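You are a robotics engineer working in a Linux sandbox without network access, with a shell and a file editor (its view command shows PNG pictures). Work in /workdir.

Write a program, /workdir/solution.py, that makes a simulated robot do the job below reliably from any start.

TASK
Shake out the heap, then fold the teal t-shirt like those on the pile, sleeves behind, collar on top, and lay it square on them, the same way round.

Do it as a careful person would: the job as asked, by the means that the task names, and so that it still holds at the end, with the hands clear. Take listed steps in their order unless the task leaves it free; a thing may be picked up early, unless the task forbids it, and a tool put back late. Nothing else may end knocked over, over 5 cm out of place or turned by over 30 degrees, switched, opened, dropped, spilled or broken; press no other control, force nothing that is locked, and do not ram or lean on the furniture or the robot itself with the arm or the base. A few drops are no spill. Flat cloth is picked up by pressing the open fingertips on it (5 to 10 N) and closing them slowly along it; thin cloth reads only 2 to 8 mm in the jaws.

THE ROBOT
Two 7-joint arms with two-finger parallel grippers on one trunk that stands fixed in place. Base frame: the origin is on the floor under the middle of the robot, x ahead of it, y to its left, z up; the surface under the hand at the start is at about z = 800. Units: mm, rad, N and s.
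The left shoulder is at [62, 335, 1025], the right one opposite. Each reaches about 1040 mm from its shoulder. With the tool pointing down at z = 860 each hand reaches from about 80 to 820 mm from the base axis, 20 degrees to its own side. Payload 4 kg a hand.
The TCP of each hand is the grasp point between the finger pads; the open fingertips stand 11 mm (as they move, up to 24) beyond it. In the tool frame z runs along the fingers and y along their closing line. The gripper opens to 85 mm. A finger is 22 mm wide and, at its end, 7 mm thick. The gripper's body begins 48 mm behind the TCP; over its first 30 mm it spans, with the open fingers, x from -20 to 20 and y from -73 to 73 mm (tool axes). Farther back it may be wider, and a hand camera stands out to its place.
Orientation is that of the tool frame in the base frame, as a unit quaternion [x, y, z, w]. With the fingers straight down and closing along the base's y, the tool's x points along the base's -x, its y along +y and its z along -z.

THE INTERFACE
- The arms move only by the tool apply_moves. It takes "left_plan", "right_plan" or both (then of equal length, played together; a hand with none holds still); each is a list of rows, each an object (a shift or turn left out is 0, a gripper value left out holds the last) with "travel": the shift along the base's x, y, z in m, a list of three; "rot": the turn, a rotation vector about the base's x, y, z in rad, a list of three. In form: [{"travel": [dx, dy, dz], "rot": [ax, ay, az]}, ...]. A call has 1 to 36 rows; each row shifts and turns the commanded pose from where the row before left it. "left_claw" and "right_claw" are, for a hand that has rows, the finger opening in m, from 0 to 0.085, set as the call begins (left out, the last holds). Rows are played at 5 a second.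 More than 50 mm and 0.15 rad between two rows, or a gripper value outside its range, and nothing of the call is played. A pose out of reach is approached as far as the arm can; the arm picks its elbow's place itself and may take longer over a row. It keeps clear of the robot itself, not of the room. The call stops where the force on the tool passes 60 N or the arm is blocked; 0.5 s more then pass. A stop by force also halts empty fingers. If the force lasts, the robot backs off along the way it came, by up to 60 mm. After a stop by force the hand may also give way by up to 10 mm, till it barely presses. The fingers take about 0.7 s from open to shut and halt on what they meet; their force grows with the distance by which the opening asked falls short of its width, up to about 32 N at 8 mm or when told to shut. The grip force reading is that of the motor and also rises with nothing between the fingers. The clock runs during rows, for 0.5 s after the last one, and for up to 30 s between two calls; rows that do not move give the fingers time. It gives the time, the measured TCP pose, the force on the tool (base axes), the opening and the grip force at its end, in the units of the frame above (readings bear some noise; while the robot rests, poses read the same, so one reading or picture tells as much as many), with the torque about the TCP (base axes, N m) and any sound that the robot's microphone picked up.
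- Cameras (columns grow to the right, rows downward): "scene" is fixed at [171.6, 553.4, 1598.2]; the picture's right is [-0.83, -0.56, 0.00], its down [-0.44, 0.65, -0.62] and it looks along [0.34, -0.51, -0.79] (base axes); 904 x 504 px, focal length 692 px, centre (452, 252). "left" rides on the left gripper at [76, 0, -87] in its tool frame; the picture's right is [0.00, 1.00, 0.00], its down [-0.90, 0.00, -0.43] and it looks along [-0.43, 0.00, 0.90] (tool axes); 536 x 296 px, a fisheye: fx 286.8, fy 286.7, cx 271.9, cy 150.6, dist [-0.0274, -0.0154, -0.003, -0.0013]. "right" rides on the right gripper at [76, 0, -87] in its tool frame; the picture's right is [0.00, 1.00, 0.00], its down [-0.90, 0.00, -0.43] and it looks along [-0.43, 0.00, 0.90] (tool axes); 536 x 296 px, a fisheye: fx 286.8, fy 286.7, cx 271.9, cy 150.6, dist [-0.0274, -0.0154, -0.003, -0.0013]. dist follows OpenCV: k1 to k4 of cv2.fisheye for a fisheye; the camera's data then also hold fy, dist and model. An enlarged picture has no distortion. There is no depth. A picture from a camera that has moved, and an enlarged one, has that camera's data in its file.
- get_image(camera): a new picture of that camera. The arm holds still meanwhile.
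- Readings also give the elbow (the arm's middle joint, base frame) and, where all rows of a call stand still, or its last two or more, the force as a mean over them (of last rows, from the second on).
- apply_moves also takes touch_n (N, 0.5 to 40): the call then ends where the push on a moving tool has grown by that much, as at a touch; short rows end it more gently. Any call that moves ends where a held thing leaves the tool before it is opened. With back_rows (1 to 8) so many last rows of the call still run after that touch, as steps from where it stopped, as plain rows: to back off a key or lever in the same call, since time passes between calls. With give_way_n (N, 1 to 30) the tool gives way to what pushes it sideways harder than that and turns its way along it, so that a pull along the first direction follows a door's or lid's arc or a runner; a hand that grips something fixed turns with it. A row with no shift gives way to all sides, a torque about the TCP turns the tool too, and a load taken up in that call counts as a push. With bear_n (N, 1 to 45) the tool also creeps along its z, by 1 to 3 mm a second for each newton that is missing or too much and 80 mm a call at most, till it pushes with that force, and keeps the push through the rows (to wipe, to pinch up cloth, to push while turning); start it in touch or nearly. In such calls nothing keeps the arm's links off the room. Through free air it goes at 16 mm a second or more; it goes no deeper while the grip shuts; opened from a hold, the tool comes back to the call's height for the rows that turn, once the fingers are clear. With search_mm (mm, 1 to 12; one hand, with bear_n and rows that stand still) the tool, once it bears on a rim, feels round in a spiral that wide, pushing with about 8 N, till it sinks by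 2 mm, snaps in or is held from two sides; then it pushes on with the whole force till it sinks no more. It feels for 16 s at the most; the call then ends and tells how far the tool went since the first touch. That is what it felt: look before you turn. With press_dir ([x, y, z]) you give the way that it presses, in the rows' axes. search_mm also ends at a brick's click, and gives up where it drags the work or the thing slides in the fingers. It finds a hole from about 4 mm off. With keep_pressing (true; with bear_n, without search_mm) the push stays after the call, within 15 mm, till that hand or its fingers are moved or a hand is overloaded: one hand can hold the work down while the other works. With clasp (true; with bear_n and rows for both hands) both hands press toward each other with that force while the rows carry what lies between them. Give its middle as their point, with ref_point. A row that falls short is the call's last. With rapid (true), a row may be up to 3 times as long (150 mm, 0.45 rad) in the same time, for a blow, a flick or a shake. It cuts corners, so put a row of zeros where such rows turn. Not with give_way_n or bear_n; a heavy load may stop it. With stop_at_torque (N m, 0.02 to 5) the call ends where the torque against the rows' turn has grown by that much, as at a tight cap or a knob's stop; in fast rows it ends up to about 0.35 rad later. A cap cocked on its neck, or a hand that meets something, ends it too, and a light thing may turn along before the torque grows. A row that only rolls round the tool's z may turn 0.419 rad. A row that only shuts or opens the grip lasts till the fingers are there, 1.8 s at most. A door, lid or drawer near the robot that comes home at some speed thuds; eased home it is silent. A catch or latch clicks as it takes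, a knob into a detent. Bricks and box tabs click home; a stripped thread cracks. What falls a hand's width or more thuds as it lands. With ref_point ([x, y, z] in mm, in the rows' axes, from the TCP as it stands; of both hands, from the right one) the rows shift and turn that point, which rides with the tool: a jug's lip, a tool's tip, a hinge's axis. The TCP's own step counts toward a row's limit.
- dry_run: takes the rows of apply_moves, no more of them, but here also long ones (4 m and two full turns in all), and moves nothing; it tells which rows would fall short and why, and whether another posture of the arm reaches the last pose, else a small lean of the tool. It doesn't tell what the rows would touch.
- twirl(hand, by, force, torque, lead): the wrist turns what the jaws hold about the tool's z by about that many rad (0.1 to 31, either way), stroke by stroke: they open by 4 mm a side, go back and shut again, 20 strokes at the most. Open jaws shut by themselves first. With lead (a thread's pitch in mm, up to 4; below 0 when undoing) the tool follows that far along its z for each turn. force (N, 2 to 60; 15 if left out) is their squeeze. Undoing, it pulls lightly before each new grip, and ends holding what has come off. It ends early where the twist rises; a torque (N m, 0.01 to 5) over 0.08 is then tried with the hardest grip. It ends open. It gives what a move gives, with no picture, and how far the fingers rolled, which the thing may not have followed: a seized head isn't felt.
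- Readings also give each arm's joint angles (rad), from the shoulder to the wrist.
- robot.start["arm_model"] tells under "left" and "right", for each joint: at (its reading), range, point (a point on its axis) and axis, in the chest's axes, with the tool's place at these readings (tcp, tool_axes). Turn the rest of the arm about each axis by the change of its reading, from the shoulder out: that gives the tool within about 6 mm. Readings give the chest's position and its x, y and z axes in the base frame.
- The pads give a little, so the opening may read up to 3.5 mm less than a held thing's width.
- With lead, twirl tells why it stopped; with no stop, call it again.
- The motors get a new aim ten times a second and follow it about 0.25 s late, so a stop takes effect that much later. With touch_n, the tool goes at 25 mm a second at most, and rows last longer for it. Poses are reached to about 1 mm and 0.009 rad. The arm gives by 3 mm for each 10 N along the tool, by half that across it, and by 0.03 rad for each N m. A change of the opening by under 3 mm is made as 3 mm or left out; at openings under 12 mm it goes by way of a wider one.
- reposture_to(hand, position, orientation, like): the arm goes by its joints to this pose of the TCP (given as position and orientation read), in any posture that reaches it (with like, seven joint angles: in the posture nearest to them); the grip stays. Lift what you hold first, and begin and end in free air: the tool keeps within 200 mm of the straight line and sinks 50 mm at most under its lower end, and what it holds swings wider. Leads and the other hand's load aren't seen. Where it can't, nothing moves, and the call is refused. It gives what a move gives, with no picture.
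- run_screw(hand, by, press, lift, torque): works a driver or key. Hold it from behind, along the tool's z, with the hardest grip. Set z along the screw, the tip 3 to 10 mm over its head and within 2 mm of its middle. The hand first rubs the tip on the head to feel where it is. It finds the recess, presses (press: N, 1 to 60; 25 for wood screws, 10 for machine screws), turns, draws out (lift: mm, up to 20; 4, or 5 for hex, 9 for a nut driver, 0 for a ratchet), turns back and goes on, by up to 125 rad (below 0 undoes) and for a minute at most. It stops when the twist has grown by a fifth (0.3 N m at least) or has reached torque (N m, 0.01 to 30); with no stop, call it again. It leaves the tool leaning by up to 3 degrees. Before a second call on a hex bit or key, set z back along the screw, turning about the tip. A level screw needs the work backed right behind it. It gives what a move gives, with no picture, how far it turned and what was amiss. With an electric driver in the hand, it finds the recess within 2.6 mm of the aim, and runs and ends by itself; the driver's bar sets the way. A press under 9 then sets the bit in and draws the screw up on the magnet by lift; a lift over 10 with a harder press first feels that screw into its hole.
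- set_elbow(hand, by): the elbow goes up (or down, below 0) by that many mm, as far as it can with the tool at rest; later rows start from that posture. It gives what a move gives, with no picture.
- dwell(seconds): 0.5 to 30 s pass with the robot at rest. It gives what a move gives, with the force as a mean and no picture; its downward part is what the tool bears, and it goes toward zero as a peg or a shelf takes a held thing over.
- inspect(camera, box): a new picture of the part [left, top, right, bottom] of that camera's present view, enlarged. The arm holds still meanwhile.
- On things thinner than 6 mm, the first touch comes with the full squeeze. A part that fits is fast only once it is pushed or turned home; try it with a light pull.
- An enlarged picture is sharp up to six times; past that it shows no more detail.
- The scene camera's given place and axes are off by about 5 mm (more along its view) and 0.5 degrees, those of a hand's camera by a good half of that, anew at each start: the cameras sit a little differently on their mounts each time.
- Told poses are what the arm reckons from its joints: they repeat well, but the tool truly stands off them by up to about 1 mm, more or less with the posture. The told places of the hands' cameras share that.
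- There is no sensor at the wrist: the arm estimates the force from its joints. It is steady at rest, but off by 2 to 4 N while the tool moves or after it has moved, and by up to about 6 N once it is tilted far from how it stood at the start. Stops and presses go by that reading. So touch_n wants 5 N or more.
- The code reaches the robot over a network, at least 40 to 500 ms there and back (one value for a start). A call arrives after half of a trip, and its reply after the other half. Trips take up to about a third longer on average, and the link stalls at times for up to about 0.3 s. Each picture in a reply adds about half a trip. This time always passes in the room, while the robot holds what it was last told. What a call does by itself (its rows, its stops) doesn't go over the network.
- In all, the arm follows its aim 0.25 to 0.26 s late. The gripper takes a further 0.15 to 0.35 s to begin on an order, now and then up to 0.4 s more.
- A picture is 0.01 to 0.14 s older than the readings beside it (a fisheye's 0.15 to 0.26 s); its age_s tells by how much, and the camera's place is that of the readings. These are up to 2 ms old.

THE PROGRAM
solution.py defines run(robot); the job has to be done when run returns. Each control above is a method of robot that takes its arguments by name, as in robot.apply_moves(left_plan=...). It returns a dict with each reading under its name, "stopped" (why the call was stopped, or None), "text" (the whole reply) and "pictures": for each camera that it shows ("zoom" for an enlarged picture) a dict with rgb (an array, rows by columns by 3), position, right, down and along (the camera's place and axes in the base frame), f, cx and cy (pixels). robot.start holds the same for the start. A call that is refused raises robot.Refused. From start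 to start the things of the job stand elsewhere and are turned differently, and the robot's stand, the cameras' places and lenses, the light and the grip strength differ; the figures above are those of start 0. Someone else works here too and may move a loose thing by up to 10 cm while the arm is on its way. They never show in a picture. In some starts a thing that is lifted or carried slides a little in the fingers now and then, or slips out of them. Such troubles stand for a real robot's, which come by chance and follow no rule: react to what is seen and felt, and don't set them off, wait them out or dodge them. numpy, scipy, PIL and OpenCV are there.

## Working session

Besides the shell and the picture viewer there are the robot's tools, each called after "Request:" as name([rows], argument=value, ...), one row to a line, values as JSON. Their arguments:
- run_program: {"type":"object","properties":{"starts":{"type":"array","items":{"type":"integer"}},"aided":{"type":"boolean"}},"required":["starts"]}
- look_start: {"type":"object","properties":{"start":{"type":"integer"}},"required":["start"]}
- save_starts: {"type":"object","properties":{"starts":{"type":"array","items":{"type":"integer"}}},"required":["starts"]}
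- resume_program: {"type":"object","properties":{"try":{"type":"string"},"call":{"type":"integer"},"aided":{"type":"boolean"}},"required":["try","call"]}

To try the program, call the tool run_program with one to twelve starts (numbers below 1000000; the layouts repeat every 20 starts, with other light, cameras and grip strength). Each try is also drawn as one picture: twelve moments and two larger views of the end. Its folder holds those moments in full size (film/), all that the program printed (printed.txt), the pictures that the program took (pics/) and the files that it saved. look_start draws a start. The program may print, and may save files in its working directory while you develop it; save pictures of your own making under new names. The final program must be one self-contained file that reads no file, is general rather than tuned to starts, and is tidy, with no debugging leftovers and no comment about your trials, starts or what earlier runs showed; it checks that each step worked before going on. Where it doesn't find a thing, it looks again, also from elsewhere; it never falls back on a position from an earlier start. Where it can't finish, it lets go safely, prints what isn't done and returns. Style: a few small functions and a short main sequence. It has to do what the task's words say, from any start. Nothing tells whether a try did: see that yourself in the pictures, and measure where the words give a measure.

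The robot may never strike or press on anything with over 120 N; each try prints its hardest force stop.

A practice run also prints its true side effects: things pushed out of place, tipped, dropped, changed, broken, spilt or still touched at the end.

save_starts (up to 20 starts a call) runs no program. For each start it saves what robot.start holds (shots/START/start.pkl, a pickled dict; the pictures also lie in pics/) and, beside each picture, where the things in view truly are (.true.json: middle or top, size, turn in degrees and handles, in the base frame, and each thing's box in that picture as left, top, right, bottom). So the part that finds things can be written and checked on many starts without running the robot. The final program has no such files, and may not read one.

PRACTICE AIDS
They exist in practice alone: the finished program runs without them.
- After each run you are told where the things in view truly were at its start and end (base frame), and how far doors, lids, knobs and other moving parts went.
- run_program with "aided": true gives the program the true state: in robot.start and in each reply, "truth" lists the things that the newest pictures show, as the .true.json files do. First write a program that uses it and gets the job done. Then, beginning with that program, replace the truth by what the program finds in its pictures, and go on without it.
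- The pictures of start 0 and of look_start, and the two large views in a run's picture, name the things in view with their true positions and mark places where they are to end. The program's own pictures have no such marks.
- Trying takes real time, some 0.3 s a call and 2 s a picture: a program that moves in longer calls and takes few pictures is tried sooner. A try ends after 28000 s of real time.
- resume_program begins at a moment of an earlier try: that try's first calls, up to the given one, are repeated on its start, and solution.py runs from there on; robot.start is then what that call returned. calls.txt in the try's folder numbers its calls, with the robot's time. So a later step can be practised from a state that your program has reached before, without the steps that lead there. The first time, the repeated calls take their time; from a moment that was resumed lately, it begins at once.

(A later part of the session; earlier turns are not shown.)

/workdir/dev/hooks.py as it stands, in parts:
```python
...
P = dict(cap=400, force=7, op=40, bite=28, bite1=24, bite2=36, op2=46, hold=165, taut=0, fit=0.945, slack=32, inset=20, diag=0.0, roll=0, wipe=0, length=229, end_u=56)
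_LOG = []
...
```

```bash
cd /workdir && cat dev/mot.py
```

```text
# ---------------------------------------------------------------- moving
# A hand's pose is [x, y, z of the closed fingertips, lean along x, lean along y, yaw], in mm and degrees.
# At yaw 0 the camera is on the far side and the fingers close along y.
HANDS = ("left", "right")
OTHER = {"left": "right", "right": "left"}
SIDE = {"left": 1, "right": -1}
SHOULDER = {"left": np.array([62.0, 335.0, 1025.0]), "right": np.array([62.0, -335.0, 1025.0])}
TIP, WRIST, UPPER_ARM, FOREARM = 23.0, 333.0, 420.0, 314.0
TOOL_PARTS, PART_RADII = np.array([(85, 0, -110), (0, 0, -110), (0, 0, -220), (0, 0, -WRIST)]), np.array([25, 60, 55, 55])
SHELF_X, SHELF_Z = 635.0, 1320.0
SLOW, BRISK, FAST = 28, 45, 110


class Trouble(Exception):
    """A step did not work."""


def leaning(lean):
    return Rotation.from_rotvec(np.radians([lean[1], -lean[0], 0]))


def orientation(pose):
    return leaning(pose[3:5]) * Rotation.from_euler("xz", [180, pose[5]], degrees=True)


def tcp(pose):
    return pose[:3] - TIP * orientation(pose).apply([0, 0, 1])


def outward(hand, point):
    return bearing(np.asarray(point[:2]) - SHOULDER[hand][:2])


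def comfortable(hand, pose):
    """Whether the arm takes this pose well inside its limits and clear of the shelf."""
    turn = orientation(pose)
    along = turn.apply([0, 0, 1])
    arm = pose[:3] - WRIST * along - SHOULDER[hand]
    reach, ahead = np.linalg.norm(arm), heading(outward(hand, pose))
    if not 270 < reach < 695:
        return False
    rise = np.arctan2(arm[2], arm[:2] @ ahead) - np.arccos((reach**2 + FOREARM**2 - UPPER_ARM**2) / (2 * reach * FOREARM))
    bend = np.arccos(np.r_[np.cos(rise) * ahead, np.sin(rise)] @ along)
    x, _, z = (pose[:3] + turn.apply(TOOL_PARTS)).T + PART_RADII
    return bend < 1.85 and np.all(x - SHELF_X < 3 * np.maximum(SHELF_Z - z, 0))


def tilts(hand, tips, most):
    """Tilts in the order of preference: a hand that works in front of the other one leans back from it."""
    gap = sum(np.subtract(tip[:2], tips[hand][:2]) for tip in tips.values())
    return sorted(range(0, most + 1, 2), key=lambda tilt: abs(tilt - 26 * max(unit(gap)[0], 0)))


def carrying(hand, places):
    """The pose for places[hand], which is (x, y, z, yaw)."""
    *tip, yaw = places[hand]
    for tilt in tilts(hand, places, 90):
        pose = np.r_[tip, tilt * heading(outward(hand, tip)), yaw]
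        if comfortable(hand, pose):
            return pose
    raise Trouble(f"the {hand} hand cannot reach {np.round(tip)}")


def pinching(hand, grips, z, turn):
    """The pose with both fingertips on grips[hand], closing as nearly along its direction as the reach allows.

    The yaw leaves the wrist room for the turn that is to follow."""
    spot, across = grips[hand]
    out = outward(hand, spot)
    easy = (out - 40 * SIDE[hand] - turn) / 2
    for share in np.linspace(1, 0, 7):
        toward = out + share * wrap(bearing(across) + 90 - out, 180)
        yaw = easy + wrap(toward - easy, 180)
        for tilt in tilts(hand, {h: grip[0] for h, grip in grips.items()}, 50):
            heel = 11 * min(tilt / 10, 1) * heading(tilt)
            pose = np.r_[spot + heel[0] * heading(toward), z + heel[1], tilt * heading(toward), yaw]
            if comfortable(hand, pose):
                return pose
    raise Trouble(f"the {hand} hand cannot reach {np.round(spot)}")


def within_reach(grips):
    try:
        return all(pinching(hand, grips, TABLE, 0) is not None for hand in grips)
    except Trouble:
        return False


def raised(pose, by):
    return pose + by * np.eye(len(pose))[2]


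class Arms:
    """The two arms, and their newest readings."""

    def __init__(self, robot):
        self.robot, self.now, self.shut = robot, dict(robot.start), set()

    def call(self, name, **args):
        try:
            reply = getattr(self.robot, name)(**args)
        except self.robot.Refused as why:
            raise Trouble(why) from None
        self.now.update(reply)
        if reply.get("stopped") and "touch_n" not in args:
            raise Trouble(reply["stopped"])
        return reply

    def pose(self, hand):
        turn = Rotation.from_quat(self.now[hand + "_orientation"])
        along = turn.apply([0, 0, 1])
        tip = self.now[hand + "_position"] + TIP * along
        lean = unit(along[:2]) * np.degrees(np.arccos(np.clip(-along[2], -1, 1)))
        out = outward(hand, tip)
        return np.r_[tip, lean, out + wrap(bearing((leaning(lean).inv() * turn).apply([1, 0, 0])) - out)]

    def place(self, hand):
        return self.pose(hand)[[0, 1, 2, 5]]

    def holds(self, hand):
        return hand in self.shut and self.now[hand + "_opening"] > 1.2

    def play(self, rows, opening=None, **options):
        if opening is not None:
            options.update({hand + "_claw": opening / 1000 for hand in rows})
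            self.shut = self.shut - set(rows) if opening else self.shut | set(rows)
        for first in range(0, len(next(iter(rows.values()))), 36):
            self.call("apply_moves", **{hand + "_plan": r[first:first + 36] for hand, r in rows.items()}, **options)

    def stay(self, hands, count=1, opening=None, **options):
        self.play({hand: [{"travel": [0, 0, 0]}] * count for hand in hands}, opening, **options)

    def move(self, paths, step=BRISK, opening=None):
        """Go through the given poses, all hands in time with each other."""
        swing = 7.5 * max(step / BRISK, 1)
        track = [np.array([self.pose(hand) for hand in paths])]
        for goal in np.stack(list(paths.values()), 1):
            leg = goal - track[-1]
            count = max(np.linalg.norm(leg[:, :3], axis=1).max() / step, np.linalg.norm(leg[:, 3:], axis=1).max() / swing)
            track += list(np.linspace(track[-1], goal, int(count) + 2)[1:])
        rows = {hand: [{"travel": ((tcp(b) - tcp(a)) / 1000).tolist(), "rot": (orientation(b) * orientation(a).inv()).as_rotvec().tolist()}
                       for a, b in zip(poses, poses[1:])] for hand, poses in zip(paths, np.stack(track, 1))}
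        self.play(rows, opening, rapid=step > BRISK)
        for hand, path in paths.items():
            if np.abs(self.pose(hand) - path[-1]).max() > 15:
                raise Trouble(f"the {hand} hand fell short")

    def route(self, paths, step):
        """Poses along straight legs through the given places (x, y, z, yaw), close enough to each other to be safe."""
        places = [np.array([self.place(hand) for hand in paths])]
        for goal in np.stack(list(paths.values()), 1):
            count = np.linalg.norm((goal - places[-1])[:, :3], axis=1).max() / (0.95 * step)
            places += list(np.linspace(places[-1], goal, int(count) + 2)[1:])
        return {hand: [carrying(hand, dict(zip(paths, p))) for p in places[1:]] for hand in paths}

    def reach(self, poses, opening=None):
        """Take empty hands to the given poses."""
        paths = self.route({hand: [pose[[0, 1, 2, 5]]] for hand, pose in poses.items()}, FAST)
        self.move({hand: path[:-1] + [poses[hand]] for hand, path in paths.items()}, FAST, opening)

    def carry(self, paths, step=BRISK):
        self.move(self.route(paths, step), step)
        self.check_hold(paths)

    def check_hold(self, hands):
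        for hand in hands:
            if not self.holds(hand):
                raise Trouble(f"the {hand} hand holds no cloth")

    def pinch(self, grips, opening, turn=0, above=7, roll=0):
        """Press the open fingertips on the cloth and close them. A grip is (spot, closing direction)."""
        poses = {hand: pinching(hand, grips, TABLE, turn) + np.r_[0, 0, 0, roll * grips[hand][1], 0] for hand in grips}
        self.reach({hand: raised(pose, 90) for hand, pose in poses.items()}, opening)
        self.move({hand: [raised(pose, above + 18), raised(pose, above)] for hand, pose in poses.items()})
        press = dict(bear_n=P["force"], press_dir=[0, 0, -1])
        self.stay(poses, 5 + above // 5, **press)
        self.stay(poses, 1, 0, **press)
        self.check_hold(poses)

    def let_go(self, hands, opening=36):
        self.stay(hands, 1, opening)
        self.move(self.route({hand: [raised(self.place(hand), 70)] for hand in hands}, BRISK))

    def shake(self, hands):
        jolt = [{"travel": [0, 0, dz]} for dz in (-0.11, 0, 0.11, 0)]
        self.play({hand: jolt * 2 for hand in hands}, rapid=True)
        self.check_hold(hands)

    def picture(self, hand, box=(68, 0, 468, 296)):
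        self.call("dwell", seconds=0.5)
        return self.call("inspect", camera=hand, box=list(box))["pictures"]["zoom"]
```

```bash
cd /workdir && cat dev/job.py
```

```text
# ---------------------------------------------------------------- the job
LOOKOUT = {"left": np.array([390.0, 230, 1310, 25, 0, 0]), "right": np.array([420.0, -250, 1180, 25, 0, 0])}
POSTURE = {"left": [0.2, -0.1, 0, 1.2, 0, 1.7, 0], "right": [0.3, 0, 0, 1.5, 0, 1.3, 0]}
MIDDLE = 230.0


def get_ready(arms):
    for hand in ("right", "left"):
        arms.call("reposture_to", hand=hand, position=tcp(LOOKOUT[hand]).tolist(),
                  orientation=orientation(LOOKOUT[hand]).as_quat().tolist(), like=POSTURE[hand])


def look(arms):
    arms.reach(LOOKOUT, 85)
    return see_shirt(arms.picture("left"))


def find_pile(arms):
    """Middle, heading and height of the pile's top, from two places."""
    pics = []
    for shift in (70, -70):
        arms.reach({"right": LOOKOUT["right"] + (0, shift, 0, 0, 0, 0)}, 85)
        pics.append(arms.picture("right"))
    levels = (TABLE, TABLE + 100)
    gaps = [pile_face(pics[0], z)[3][1] - pile_face(pics[1], z)[3][1] for z in levels]
    top = levels[0] + 100 * gaps[0] / (gaps[0] - gaps[1])
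    faces = [pile_face(pic, top) for pic in pics]
    middle, turn, size = (np.mean([face[i] for face in faces], 0) for i in range(3))
    log("PILE", np.round(middle), round(turn, 1), round(top), np.round(size))
    return middle, turn, top


def edge_grip(shirt, near, inward, bite=28):
    """A grip with one finger on the table and the other that far in on the cloth."""
    return shirt.nearest(near) + (bite - P["op"] / 2) * inward, inward


def corner_grip(shirt, corner):
    return edge_grip(shirt, corner, unit(shirt.points[np.linalg.norm(shirt.points - corner, axis=1) < 50].mean(0) - corner))


def end_grip(shirt, hand, origin):
    """A grip on the point farthest from the origin that the hand reaches."""
    for corner in shirt.by_distance(origin)[::3]:
        grips = {hand: corner_grip(shirt, corner)}
        if within_reach(grips):
            return grips
    raise Trouble("the shirt is out of reach")


def slant(left, right):
    """The turn of the line between the hands: 0 with the left one on the left, 90 with it in front of the right one."""
    return wrap(bearing(left - right) - 90)


def between(arms):
    left, right = arms.pose("left")[:3], arms.pose("right")[:3]
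    return (left + right) / 2, np.linalg.norm(left - right), slant(left, right)


def carry_pair(arms, span, stations, step=BRISK):
    """Carry with both hands through stations (x, y, z, slant). The grips turn with the line between them."""
    middle, _, turn = between(arms)
    track = [np.r_[middle, turn]]
    for station in stations:
        track += list(np.linspace(track[-1], station, int(abs(station[3] - track[-1][3]) / 15) + 2)[1:])
    arms.carry({hand: [np.r_[s[:2] + turned((0, SIDE[hand] * span / 2), s[3]), s[2], arms.pose(hand)[5] + s[3] - turn] for s in track[1:]]
                for hand in HANDS}, step)


def hoist(arms, span):
    (x, y, z), _, turn = between(arms)
    carry_pair(arms, span, [(x + (470 - x) / 4, y + (MIDDLE - y) / 4, z + 110, turn), (470, MIDDLE, 1130, turn / 2), (440, MIDDLE, 1300, 0)], 80)


def stretch(arms):
    """Draw the hands apart till the cloth between them is taut; gives the span to carry it with."""
    count = int(np.clip((520 - between(arms)[1]) / 20, 1, 9))
    before = between(arms)[1]
    arms.play({hand: [{"travel": [0, 0.01 * SIDE[hand], 0]}] * count for hand in HANDS}, touch_n=5)
    log("STRETCH", round(before), round(between(arms)[1]), arms.now["left_wrist_force"], arms.now["right_wrist_force"])
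    return between(arms)[1] - 12


def shake_and_lay(arms, depth):
    """Shake what both hands hold and lay it down away from the robot. It hangs down by about that depth."""
    hoist(arms, between(arms)[1])
    span = stretch(arms)
    carry_pair(arms, span, [(430, MIDDLE, 1300, 0)])
    arms.shake(HANDS)
    near, far = 530 - 0.62 * depth, 590 + 0.35 * depth
    carry_pair(arms, span, [(near + share * (far - near), MIDDLE, 812 + height * depth, 0) for share, height in ((0, 0.95), (0.35, 0.55), (0.7, 0.2), (1, 0))])
    arms.let_go(HANDS)


def hang_and_drag(arms, hand, depth=490):
    """Shake the shirt by the one point that the hand holds, and draw it out on the table towards that hand's side."""
    side, other = SIDE[hand], OTHER[hand]
    at = lambda y, z: (480, MIDDLE + side * y, z, 0)
    arms.reach({other: carrying(other, {other: (380, 570, 1200, 0) if other == "left" else (420, -200, 1150, 0)})})
    x, y, z, yaw = arms.place(hand)
    arms.carry({hand: [(min(x, 560), (y + MIDDLE) / 2, max(z, 1100), yaw / 2), at(30, 1400)]}, 90)
    arms.shake([hand])
    arms.carry({hand: [at(-170, TABLE + depth), at(30, TABLE + 0.47 * depth), at(240, 850)]}, 70)


def shake_out(arms, shirt):
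    """Hang the shirt by its lowest end, hand after hand, till two opposite corners are held; lay it down by them."""
    hand, depths = "right", (490, 490)
    if shirt.area < 45000:
        pose = pinching(hand, {hand: (shirt.middle, np.array([0, 1]))}, TABLE + 42, 0)
        arms.reach({hand: raised(pose, 130)}, 60)
        arms.move({hand: [pose]})
        arms.stay([hand], 1, 0)
        depths = (320, 490, 490)
    if not arms.holds(hand):
        arms.pinch(end_grip(shirt, hand, shirt.middle), P["op"])
    for depth in depths:
        if arms.holds(OTHER[hand]):
            arms.let_go([OTHER[hand]])
        hang_and_drag(arms, hand, depth)
        hand = OTHER[hand]
        arms.reach({hand: np.array([390.0, MIDDLE + SIDE[hand] * 150, 1250, 25, 0, 0])}, 85)
        arms.pinch(end_grip(see_shirt(arms.picture(hand)), hand, arms.pose(OTHER[hand])[:2]), P["op"])
        log("SPAN", round(between(arms)[1]), arms.now[hand + "_opening"])
    shake_and_lay(arms, 320)


def pinch_pair(arms, grips, goal, **options):
    """Pinch with both hands (left, right), ready to turn to the goal's slant."""
    arms.pinch(dict(zip(HANDS, grips)), P["op"], turn=goal - slant(grips[0][0], grips[1][0]), **options)


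def feasible(grips, most=100):
    return abs(slant(grips[0][0], grips[1][0])) < most and within_reach(dict(zip(HANDS, grips)))


def loose_corners(shirt):
    """For a shirt that lies doubled along its far side: grips on its freest corner and on one end of that side."""
    ends = [shirt.edge[np.argmax(shirt.edge @ (1, 0.7 * side))] for side in (1, -1)]
    inward = unit(turned(ends[0] - ends[1], 90))
    for corner in shirt.by_distance(shirt.middle):
        if (corner - ends[0]) @ inward > 150:
            for end in sorted(ends, key=lambda end: np.linalg.norm(end - corner)):
                grips = [corner_grip(shirt, point) for point in sorted((corner, end), key=lambda point: -point[1])]
                if np.linalg.norm(end - corner) > 190 and feasible(grips):
                    return grips
            return None


def edge_corners(shirt, pose):
    """For a shirt that lies open: grips on the hem or on one side by which it will come down on its face."""
    hems, sleeves = ([corner_grip(shirt, shirt.tip(pose, HALF[i] * (1, side))) for side in (1, -1)] for i in (5, 2))
    for grips in (hems, [hems[0], sleeves[0]], [sleeves[1], hems[1]]):
        grips = grips if shirt.face_up == (turned(grips[0][0] - grips[1][0], -90) @ (shirt.middle - grips[0][0]) > 0) else grips[::-1]
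        if feasible(grips):
            return grips


def shoulder_grips(shirt, pose):
    return [edge_grip(shirt, on_shirt(pose, (np.interp(P["hold"], HALF[:3, 1], HALF[:3, 0]), side * P["hold"])),
                      turned(unit((-1, -0.45 * side)), pose[2]), P["bite"]) for side in (-1, 1)]


def spread(arms, grips):
    """Shake the shirt by its shoulders and lay it flat with the collar to the right."""
    pinch_pair(arms, grips, 90)
    log("SHOULDERS", arms.now["left_opening"], arms.now["right_opening"])
    span = 2 * P["hold"] - 0.8 * P["bite"] + P["taut"]
    hoist(arms, span)
    arms.shake(HANDS)
    carry_pair(arms, span, [(490, 310, 1240, 45), (525, 420, 1170, 90)], 60)
    carry_pair(arms, span, [(525, 240, 960, 90), (525, 110, 840, 90), (525, 60, 808, 90)])
    arms.let_go(HANDS, P["op"])


def lay_flat(arms):
    """Work on the shirt till it lies flat on its face with the collar to the right."""
    doubled = spreads = 0
    for _ in range(14):
        shirt = look(arms)
        pose = shirt.fit_flat()
        fit = shirt.overlap(pose)
        log("FIT", int(shirt.area), shirt.face_up, round(fit, 3), np.round(pose))
        if fit > P["fit"] - 0.01 * spreads and not shirt.face_up and abs(wrap(pose[2] + 90)) < 8:
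            return shirt, pose
        if fit > 0.87 and not shirt.face_up and feasible(shoulder_grips(shirt, pose), 110):
            log("OP spread")
            spread(arms, shoulder_grips(shirt, pose))
            spreads += 1
            continue
        grips = edge_corners(shirt, pose) if fit > 0.77 else loose_corners(shirt) if doubled and shirt.area > 60000 else None
        if grips:
            log("OP corners", np.round([g[0] for g in grips]).tolist())
            pinch_pair(arms, grips, 0)
            log("CORNERS", arms.now["left_opening"], arms.now["right_opening"])
            shake_and_lay(arms, 450)
            doubled = max(doubled - 1, 0)
        else:
            log("OP shake_out")
            shake_out(arms, shirt)
            doubled = 2
    raise Trouble("the shirt will not lie flat")


def fold_over(arms, direction, lengths, rise, height):
    """Take each grip by its length along the direction, in an arc, and let go."""
    paths = {}
    for hand, length in lengths.items():
        start = arms.place(hand)
        paths[hand] = [start + np.r_[direction * length * (1 - np.cos(a)) / 2, rise * a / np.pi + height * length / 2 * np.sin(a), 0]
                       for a in np.linspace(0, np.pi, 9)[1:]]
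    arms.carry(paths)
    arms.let_go(HANDS, 28)


def side_edge(shirt, pose, side, stations=(-115, -350)):
    """How far out from the middle line the shirt's edge lies on one side, at the chest and near the hem."""
    along, across = to_shirt(pose, shirt.points).T
    return np.array([np.median([np.max(side * across[abs(along - a) < 5], initial=0) for a in range(mid - 40, mid + 41, 10)]) for mid in stations])


def fold_side(arms, shirt, pose, side, creases):
    inward = turned((0, -side), pose[2])
    grips = {"right": edge_grip(shirt, on_shirt(pose, (-112, side * 238)), inward, P["bite"]),
             "left": edge_grip(shirt, on_shirt(pose, (-385, side * 157)), inward, P["bite1"])}
    arms.pinch(grips, P["op"])
    lengths = {hand: 2 * (side * to_shirt(pose, arms.pose(hand)[:2])[1] - crease) - P["slack"] for hand, crease in zip(("right", "left"), creases)}
    log("FOLD", side, np.round(creases), np.round(list(lengths.values())), arms.now["left_opening"], arms.now["right_opening"])
    fold_over(arms, inward, lengths, 10, 0.7)


def squared(shirt, pose, stations):
    """The pose moved onto the middle line and the top of a shirt that is folded to a strip."""
    off = (side_edge(shirt, pose, 1, stations) - side_edge(shirt, pose, -1, stations)) / 2
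    slope, offset = np.polyfit(stations, off, 1)
    pose = np.r_[on_shirt(pose, (CHEST[0], offset + slope * CHEST[0])), pose[2] + np.degrees(np.arctan(slope))]
    return np.r_[pose[:2] + to_shirt(pose, shirt.edge)[:, 0].max() * heading(pose[2]), pose[2]]


def end_grips(shirt, pose, end, station, bite, opening, diag=0):
    """Grips on the two corners at the collar's end (1) or the other end (-1): the far one first."""
    along, across = to_shirt(pose, shirt.points).T
    grips = []
    for side in (1, -1):
        out = side * (side_edge(shirt, pose, side, [station])[0] - P["inset"] * (1 - 0.7 * diag))
        edge = end * np.max(end * along[abs(across - out) < 6])
        inward = turned(unit((-end, -diag * side)), pose[2])
        grips.append((on_shirt(pose, (edge, out)) + (bite - opening / 2) * inward, inward))
    return grips


def fold_hem(arms, shirt, pose):
    arms.pinch(dict(zip(HANDS, end_grips(shirt, pose, -1, -350, P["bite"], P["op"]))), P["op"])
    total = np.ptp(to_shirt(pose, shirt.edge)[:, 0])
    goal = total - 2 * P["length"] - P["bite"] - 10
    lengths = {hand: goal - to_shirt(pose, arms.pose(hand)[:2])[0] for hand in HANDS}
    log("HEM", round(total), np.round(list(lengths.values())), arms.now["left_opening"], arms.now["right_opening"])
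    fold_over(arms, heading(pose[2]), lengths, 16, 0.65)


def lay_on_pile(arms, shirt, pose, pile):
    centre, turn, top = pile
    bite, opening = (P["bite2"], P["op2"])
    grips = end_grips(shirt, pose, 1, -70, bite, opening, P["diag"])[::-1]
    arms.pinch(dict(zip(HANDS, grips)), opening, turn=-90, above=20, roll=P["roll"])
    log("PICK", arms.now["left_opening"], arms.now["right_opening"])
    held = [spot + opening / 2 * inward for spot, inward in grips]
    span, reach = np.linalg.norm(held[0] - held[1]), -to_shirt(pose, np.mean(held, 0))[0] + 10
    length = np.ptp(to_shirt(pose, shirt.edge)[:, 0])
    log("BUNDLE", round(length), round(span), round(reach))
    (x, y, z), _, now = between(arms)
    at = lambda ahead, up: (*(centre + ahead * heading(turn)), top + up, turn)
    carry_pair(arms, span, [(x, y + 40, z + 90, now), (x - 20, y + 110, z + 190, now), (x - 40, y + 120, z + 300, now)])
    debug_view(arms)
    hang, end = length - reach + 10, length / 2 - reach
    carry_pair(arms, span, [(440, 60, top + hang + 70, turn), at(-length / 2 - 10, hang + 50)])
    debug_view(arms)
    carry_pair(arms, span, [at(end - (1 - share) * (hang + 5), 16 + height * (hang - 16)) for share, height in ((0, 1), (0.35, 0.78), (0.7, 0.45), (0.92, 0.15), (1, 0))], SLOW)
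    arms.stay(HANDS, 1, 36)
    if P["wipe"]:
        arms.move({hand: [arms.pose(hand) + np.r_[P["wipe"] * heading(turn), 4, 0, 0, 0]] for hand in HANDS}, 15)
    arms.let_go(HANDS)


def put_down(arms):
    """Empty the hands over the table, whatever has gone wrong."""
    high = [hand for hand in HANDS if arms.holds(hand) and (arms.pose(hand)[2] > TABLE + 40 or arms.pose(hand)[1] < -20)]
    arms.let_go([hand for hand in HANDS if hand not in high[-1:]])
    if high:
        hang_and_drag(arms, high[-1])
        arms.let_go(high[-1:])


def fold_and_stack(arms):
    shirt, pose = lay_flat(arms)
    close_view(arms)
    fold_side(arms, shirt, pose, 1, (94, 94))
    shirt = look(arms); close_view(arms)
    pose = shirt.polish(np.r_[pose, pose[2] + 90, 94])[:3]
    log("EDGE", np.round(pose), np.round(side_edge(shirt, pose, 1)), np.round(side_edge(shirt, pose, -1)))
    fold_side(arms, shirt, pose, -1, np.clip(189 - side_edge(shirt, pose, 1), 84, 104))
    shirt = look(arms); close_view(arms)
    pose = squared(shirt, pose, (-115, -350))
    log("EDGE", np.round(pose), np.round(side_edge(shirt, pose, 1)), np.round(side_edge(shirt, pose, -1)))
    fold_hem(arms, shirt, pose)
    pile = find_pile(arms)
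    shirt = look(arms); close_view(arms)
    pose = squared(shirt, pose, (-70, -160))
    log("EDGE", np.round(pose), np.round(side_edge(shirt, pose, 1, (-70, -160))))
    lay_on_pile(arms, shirt, pose, pile)
    arms.reach({"left": LOOKOUT["left"], "right": np.r_[pile[0] - (22, 0), LOOKOUT["right"][2:]]}, 85)
    arms.picture("right", (168, 30, 368, 230))
    debug_view(arms)


def main(arms):
    get_ready(arms)
    for attempt in range(3):
        try:
            return fold_and_stack(arms)
        except Trouble as why:
            log("TROUBLE", why)
            put_down(arms)
```

```bash
cd /workdir && cat dev/hooks.py dev/e6.py dev/t4.py dev/fake.py dev/tops.py
```

```text
import time, traceback
P = dict(cap=400, force=7, op=40, bite=28, bite1=24, bite2=36, op2=46, hold=165, taut=0, fit=0.945, slack=32, inset=20, diag=0.0, roll=0, wipe=0, length=229, end_u=56)
_LOG = []
def log(*a):
    _LOG.append(" ".join(str(x) for x in a))
    with open("log.txt", "w") as f: f.write("\n".join(_LOG) + "\n")
def debug_view(arms):
    arms.call("get_image", camera="scene")
def close_view(arms):
    arms.call("inspect", camera="left", box=[148, 0, 388, 240])
_T0 = time.time()
def _logged(self, name, **args):
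    self.n = getattr(self, "n", 0) + 1
    try: r = getattr(self.robot, name)(**args)
    except self.robot.Refused as why:
        log("REFUSED", name, why); raise Trouble(why) from None
    self.now.update(r); s = self.now
    import inspect as _i
    who = [f.function for f in _i.stack()[1:7] if f.function not in ("play", "move", "stay", "carry", "run", "main", "<dictcomp>")][:2]
    g = lambda h: f"{np.round(self.pose(h)).astype(int).tolist()} f{np.round(s[h+'_wrist_force']).astype(int).tolist()} o{s[h+'_opening']:.1f}"
    extra = [l for l in r["text"].split("\n") if ":" not in l or not l.startswith(("time", "left", "right", "chest", "truth"))]
    pics = name in ("inspect", "get_image")
    log(f"#{self.n} t={s['time']:.1f} w={time.time()-_T0:.0f} {name[:7]} {'<'.join(who)} L{g('left')} R{g('right')}", r["stopped"] or "", "" if pics else " | ".join(extra)[:400])
    if name == "dwell": _LOG.pop()
    elif not pics: log("      q", np.round(s["left_joint angles"], 1).tolist(), np.round(s["right_joint angles"], 1).tolist())
    else:
        for t in r.get("truth", []):
            if "teal" in t["name"]: log("   TRUTH", {k: t[k] for k in ("own_corners", "neck", "lies_open", "top_z", "corners")})
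    if s["time"] > P["cap"]: raise RuntimeError("time cap")
    if r.get("stopped") and "touch_n" not in args: raise Trouble(r["stopped"])
    return r
Arms.call = _logged
def layout_of(robot):
    d = [np.linalg.norm(np.r_[robot.start["left_position"], robot.start["right_position"]] - k) for k in KEYS]
    return int(np.argmin(d))
KEYS = [[456.0, 430.7, 1112.8, 372.6, -50.1, 1042.2], [422.9, 342.1, 1085.2, 375.9, -10.4, 1110.2], [436.1, 324.6, 1120.9, 455.7, -64.6, 1119.3], [446.8, 309.7, 1081.2, 372.3, -53.8, 1152.7], [382.4, 386.2, 1151.1, 374.0, -40.9, 1119.7], [508.5, 390.8, 1109.1, 375.5, -9.5, 1082.4], [458.6, 427.6, 1092.0, 371.9, -56.9, 1155.9], [441.3, 445.5, 1097.7, 375.6, -15.1, 1096.5], [433.2, 453.9, 1080.6, 376.3, -21.5, 1042.8], [359.7, 285.9, 1170.4, 375.7, -17.2, 1085.7], [410.2, 356.8, 1149.2, 375.1, -27.2, 1133.3], [451.0, 435.7, 1089.6, 374.3, -37.1, 1042.2], [441.6, 376.2, 1108.4, 376.2, -9.1, 1118.8], [436.1, 324.4, 1110.5, 450.8, -89.2, 1092.6], [480.9, 402.5, 1064.6, 371.8, -55.0, 1148.3], [420.7, 342.8, 1131.4, 375.5, -19.3, 1146.2], [478.4, 405.6, 1068.8, 373.9, -40.9, 1077.4], [372.0, 269.4, 1146.7, 376.1, -16.3, 1143.0], [417.7, 347.9, 1160.9, 453.7, -75.7, 1066.1], [395.3, 373.3, 1155.8, 371.3, -58.3, 1156.8]]

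def run(robot):
    k=ORDER.index(layout_of(robot))
    P.update(diag=[0.0,1.0][k%2], roll=[0,12][(k//2)%2], **[dict(bite2=34,op2=44,wipe=0),dict(bite2=44,op2=54,wipe=30),dict(bite2=34,op2=44,wipe=30)][k//4])
    log(k,P)
    try: main(Arms(robot))
    except Exception: log(traceback.format_exc())
ORDER=[1,0,2,3,4,5,11,6,13,7,8,14]
import sys,glob,os; sys.path.insert(0,'dev'); sys.path.insert(0,'.')
from geo import load,save
from fake import Fake
from solution import *
import solution
solution.log=lambda *a: None
from tops import tile
T=[]
for n in '007_start1/pics/056 007_start0/pics/055 007_start2/pics/053 007_start4/pics/098 007_start4/pics/155 007_start6/pics/102 007_start8/pics/100 007_start9/pics/055 007_start2/pics/260 007_start2/pics/275 007_start2/pics/327 007_start2/pics/347 007_start2/pics/360 007_start10/pics/163 007_start10/pics/178 007_start10/pics/193 007_start10/pics/233 007_start10/pics/247'.split():
    f=f'runs/{n}_zoom.png'; s=see_shirt(load(f)); pose=s.fit_flat(); fit=s.overlap(pose)
    g=edge_corners(s,pose) if fit>0.77 else loose_corners(s)
    v=tile(f,300); sc=300/640
    msg='none'
    if g:
        for (p,d),c in zip(g,[(255,0,0),(255,255,255)]):
            q=lambda p:(int((550-p[1])*sc),int((800-p[0])*sc)); cv2.line(v,q(p-20*d),q(p+20*d),c,2)
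        arms=Arms(Fake(1)); get_ready(arms)
        try: pinch_pair(arms,g,0); shake_and_lay(arms,450); look(arms); msg='ok'
        except Trouble as e: msg=str(e)
    cv2.putText(v,f'{fit:.2f} {msg}',(3,245),0,0.45,(255,255,255),1); T.append(v)
save('pics/v.png',np.vstack([np.hstack(T[i:i+6]) for i in range(0,len(T),6)]))
arms=Arms(Fake(1)); get_ready(arms)
ld=lambda n: see_shirt(load(f'runs/007_start1/pics/{n}_zoom.png'))
shake_out(arms,ld('005') if os.path.exists('runs/007_start1/pics/005_zoom.png') else see_shirt(load(sorted(glob.glob('runs/007_start1/pics/*zoom.png'))[0]))); look(arms)
s=ld('073'); pose=s.fit_flat(); spread(arms,shoulder_grips(s,pose)); look(arms); print(pose)
fold_side(arms,s,pose,1,(94,94)); look(arms); s=ld('086'); pose=s.polish(np.r_[pose,pose[2]+90,94]); print(pose); pose=pose[:3]; print(side_edge(s,pose,1),side_edge(s,pose,-1))
s=ld('099'); pose=squared(s,pose,(-115,-350)); print(pose,side_edge(s,pose,1),side_edge(s,pose,-1)); fold_hem(arms,s,pose); print(arms.pose('left')); look(arms)
s=ld('112'); pose=squared(s,pose,(-70,-160)); print(pose)
for d in (0,1):
    P.update(diag=d,roll=12,wipe=30)
    for c in ((455,-168),(455,-320)): lay_on_pile(arms,s,pose,(np.array(c),7,848)); print(np.round(arms.pose('left')),np.round(arms.pose('right'))); look(arms)
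import sys,pickle,os; sys.path.insert(0,'/workdir/dev'); sys.path.insert(0,'/workdir')
import numpy as np
from scipy.spatial.transform import Rotation as R
from geo import load
class Fake:
    fake=True
    class Refused(Exception): pass
    def __init__(s,k):
        s.start=pickle.load(open(f'/workdir/shots/{k}/start.pkl','rb')); s.s=dict(s.start); s.s['text']=''; s.s['stopped']=None
    def reposture_to(s,hand,position,orientation,like):
        s.s[hand+'_position']=position; s.s[hand+'_orientation']=orientation; return dict(s.s)
    def apply_moves(s,rapid=False,**a):
        m=3 if rapid else 1
        for h in ('left','right'):
            for r in a.get(h+'_plan',[]):
                assert np.linalg.norm(r['travel'])<=0.05*m and np.linalg.norm(r.get('rot',[0,0,0]))<=0.15*m,(r,m)
                s.s[h+'_position']=list(np.array(s.s[h+'_position'])+1000*np.array(r['travel']))
                s.s[h+'_orientation']=list((R.from_rotvec(r.get('rot',[0,0,0]))*R.from_quat(s.s[h+'_orientation'])).as_quat())
            if h+'_claw' in a: s.s[h+'_opening']=max(a[h+'_claw']*1000,2.5)
        s.s['time']+=0.2*len(a.get('left_plan',a.get('right_plan')))+0.7
        return dict(s.s)
    def inspect(s,camera,box):
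        return dict(s.s,pictures={'zoom':load('/workdir/runs/004_start1/pics/'+('005' if camera=='left' or s.s['right_position'][1]>-250 else '006')+'_zoom.png')})
    def dwell(s,seconds): return dict(s.s)
    def get_image(s,camera): return dict(s.s)
if __name__=='__main__':
    import solution; os.chdir('/tmp'); solution.run(Fake(int(sys.argv[1])))
import sys,glob,os; sys.path.insert(0,'dev')
from geo import load,save
from vis import *
def tile(f,sz,z=805,x=(260,800),y=(-90,550)):
    p=load(f); v=top_view(p,z)
    v=v[int((x[0]-180)/PX):int((x[1]-180)/PX),int((y[0]+560)/PX):int((y[1]+560)/PX)][::-1,::-1]
    v=cv2.resize(v,(sz,int(sz*v.shape[0]/v.shape[1])),interpolation=cv2.INTER_AREA)
    cv2.putText(v,f.split('/')[1].split('start')[-1]+':'+os.path.basename(f)[:3],(3,12),0,0.4,(255,255,255),1)
    return v
def rows(run,starts,sz=200,skip=1,n=9,**kw):
    R=[]
    for s in starts:
        fs=[f for f in sorted(glob.glob(f'runs/{run}_start{s}/pics/*zoom.png')) if load(f)['position'][1]>0 and load(f)['f']<300][skip:][:n]
        T=[tile(f,sz,**kw) for f in fs]
        if T: R.append(T)
    m=max(map(len,R))
    save('pics/v.png',np.vstack([np.hstack(T+[T[0]*0]*(m-len(T))) for T in R]))
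if __name__=='__main__':
    rows(sys.argv[1],sys.argv[2].split(','),int(sys.argv[3]),int(sys.argv[4]),int(sys.argv[5]))
```

```bash
cd /workdir && sed -i 's/^solution.log=lambda \*a: None$/solution.log=lambda *a: solution._LOG.append(""); solution.P["cap"]=1e9/' dev/t4.py && python3 - <<'E'
s=open('dev/t4.py').read()
s=s.replace('solution.log=lambda *a: solution._LOG.append(""); solution.P["cap"]=1e9','solution.log=lambda *a: solution._LOG.append("")\nsolution.P["cap"]=1e9')
open('dev/t4.py','w').write(s)
E
cat dev/vis.py dev/mot.py dev/job.py dev/hooks.py dev/e6.py > solution.py && time python3 dev/t4.py
```

```text
[521.00715298  80.21137866 266.99181386]
[531.84287684  81.95900934 266.37534551 356.67096593  83.76361121]
[81.0780668  84.14918749] [230.29781375 154.25980092]
[514.11972193  83.8062491  267.91848528] [90.24979009 93.74268915] [90.50315052 93.44214797]
[586.39645259  42.13236894 893.           0.          -0.
  -2.08151472]
[505.90310167  62.40743434 265.68601179]
[538. -79. 938.   3.  -3. -87.] [ 557. -234.  938.    0.   -0.  -87.]
[ 538. -231.  938.   10.  -12.  -87.] [ 557. -386.  938.    0.   -0.  -87.]
[ 543.  -90.  938.    3.   -3. -133.] [ 560. -222.  938.    0.   -0.  -43.]
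[ 543. -242.  938.   12.  -14. -133.] [ 560. -374.  938.    0.   -0.  -43.]
real	0m4.706s
user	0m4.728s
sys	0m0.261s
```

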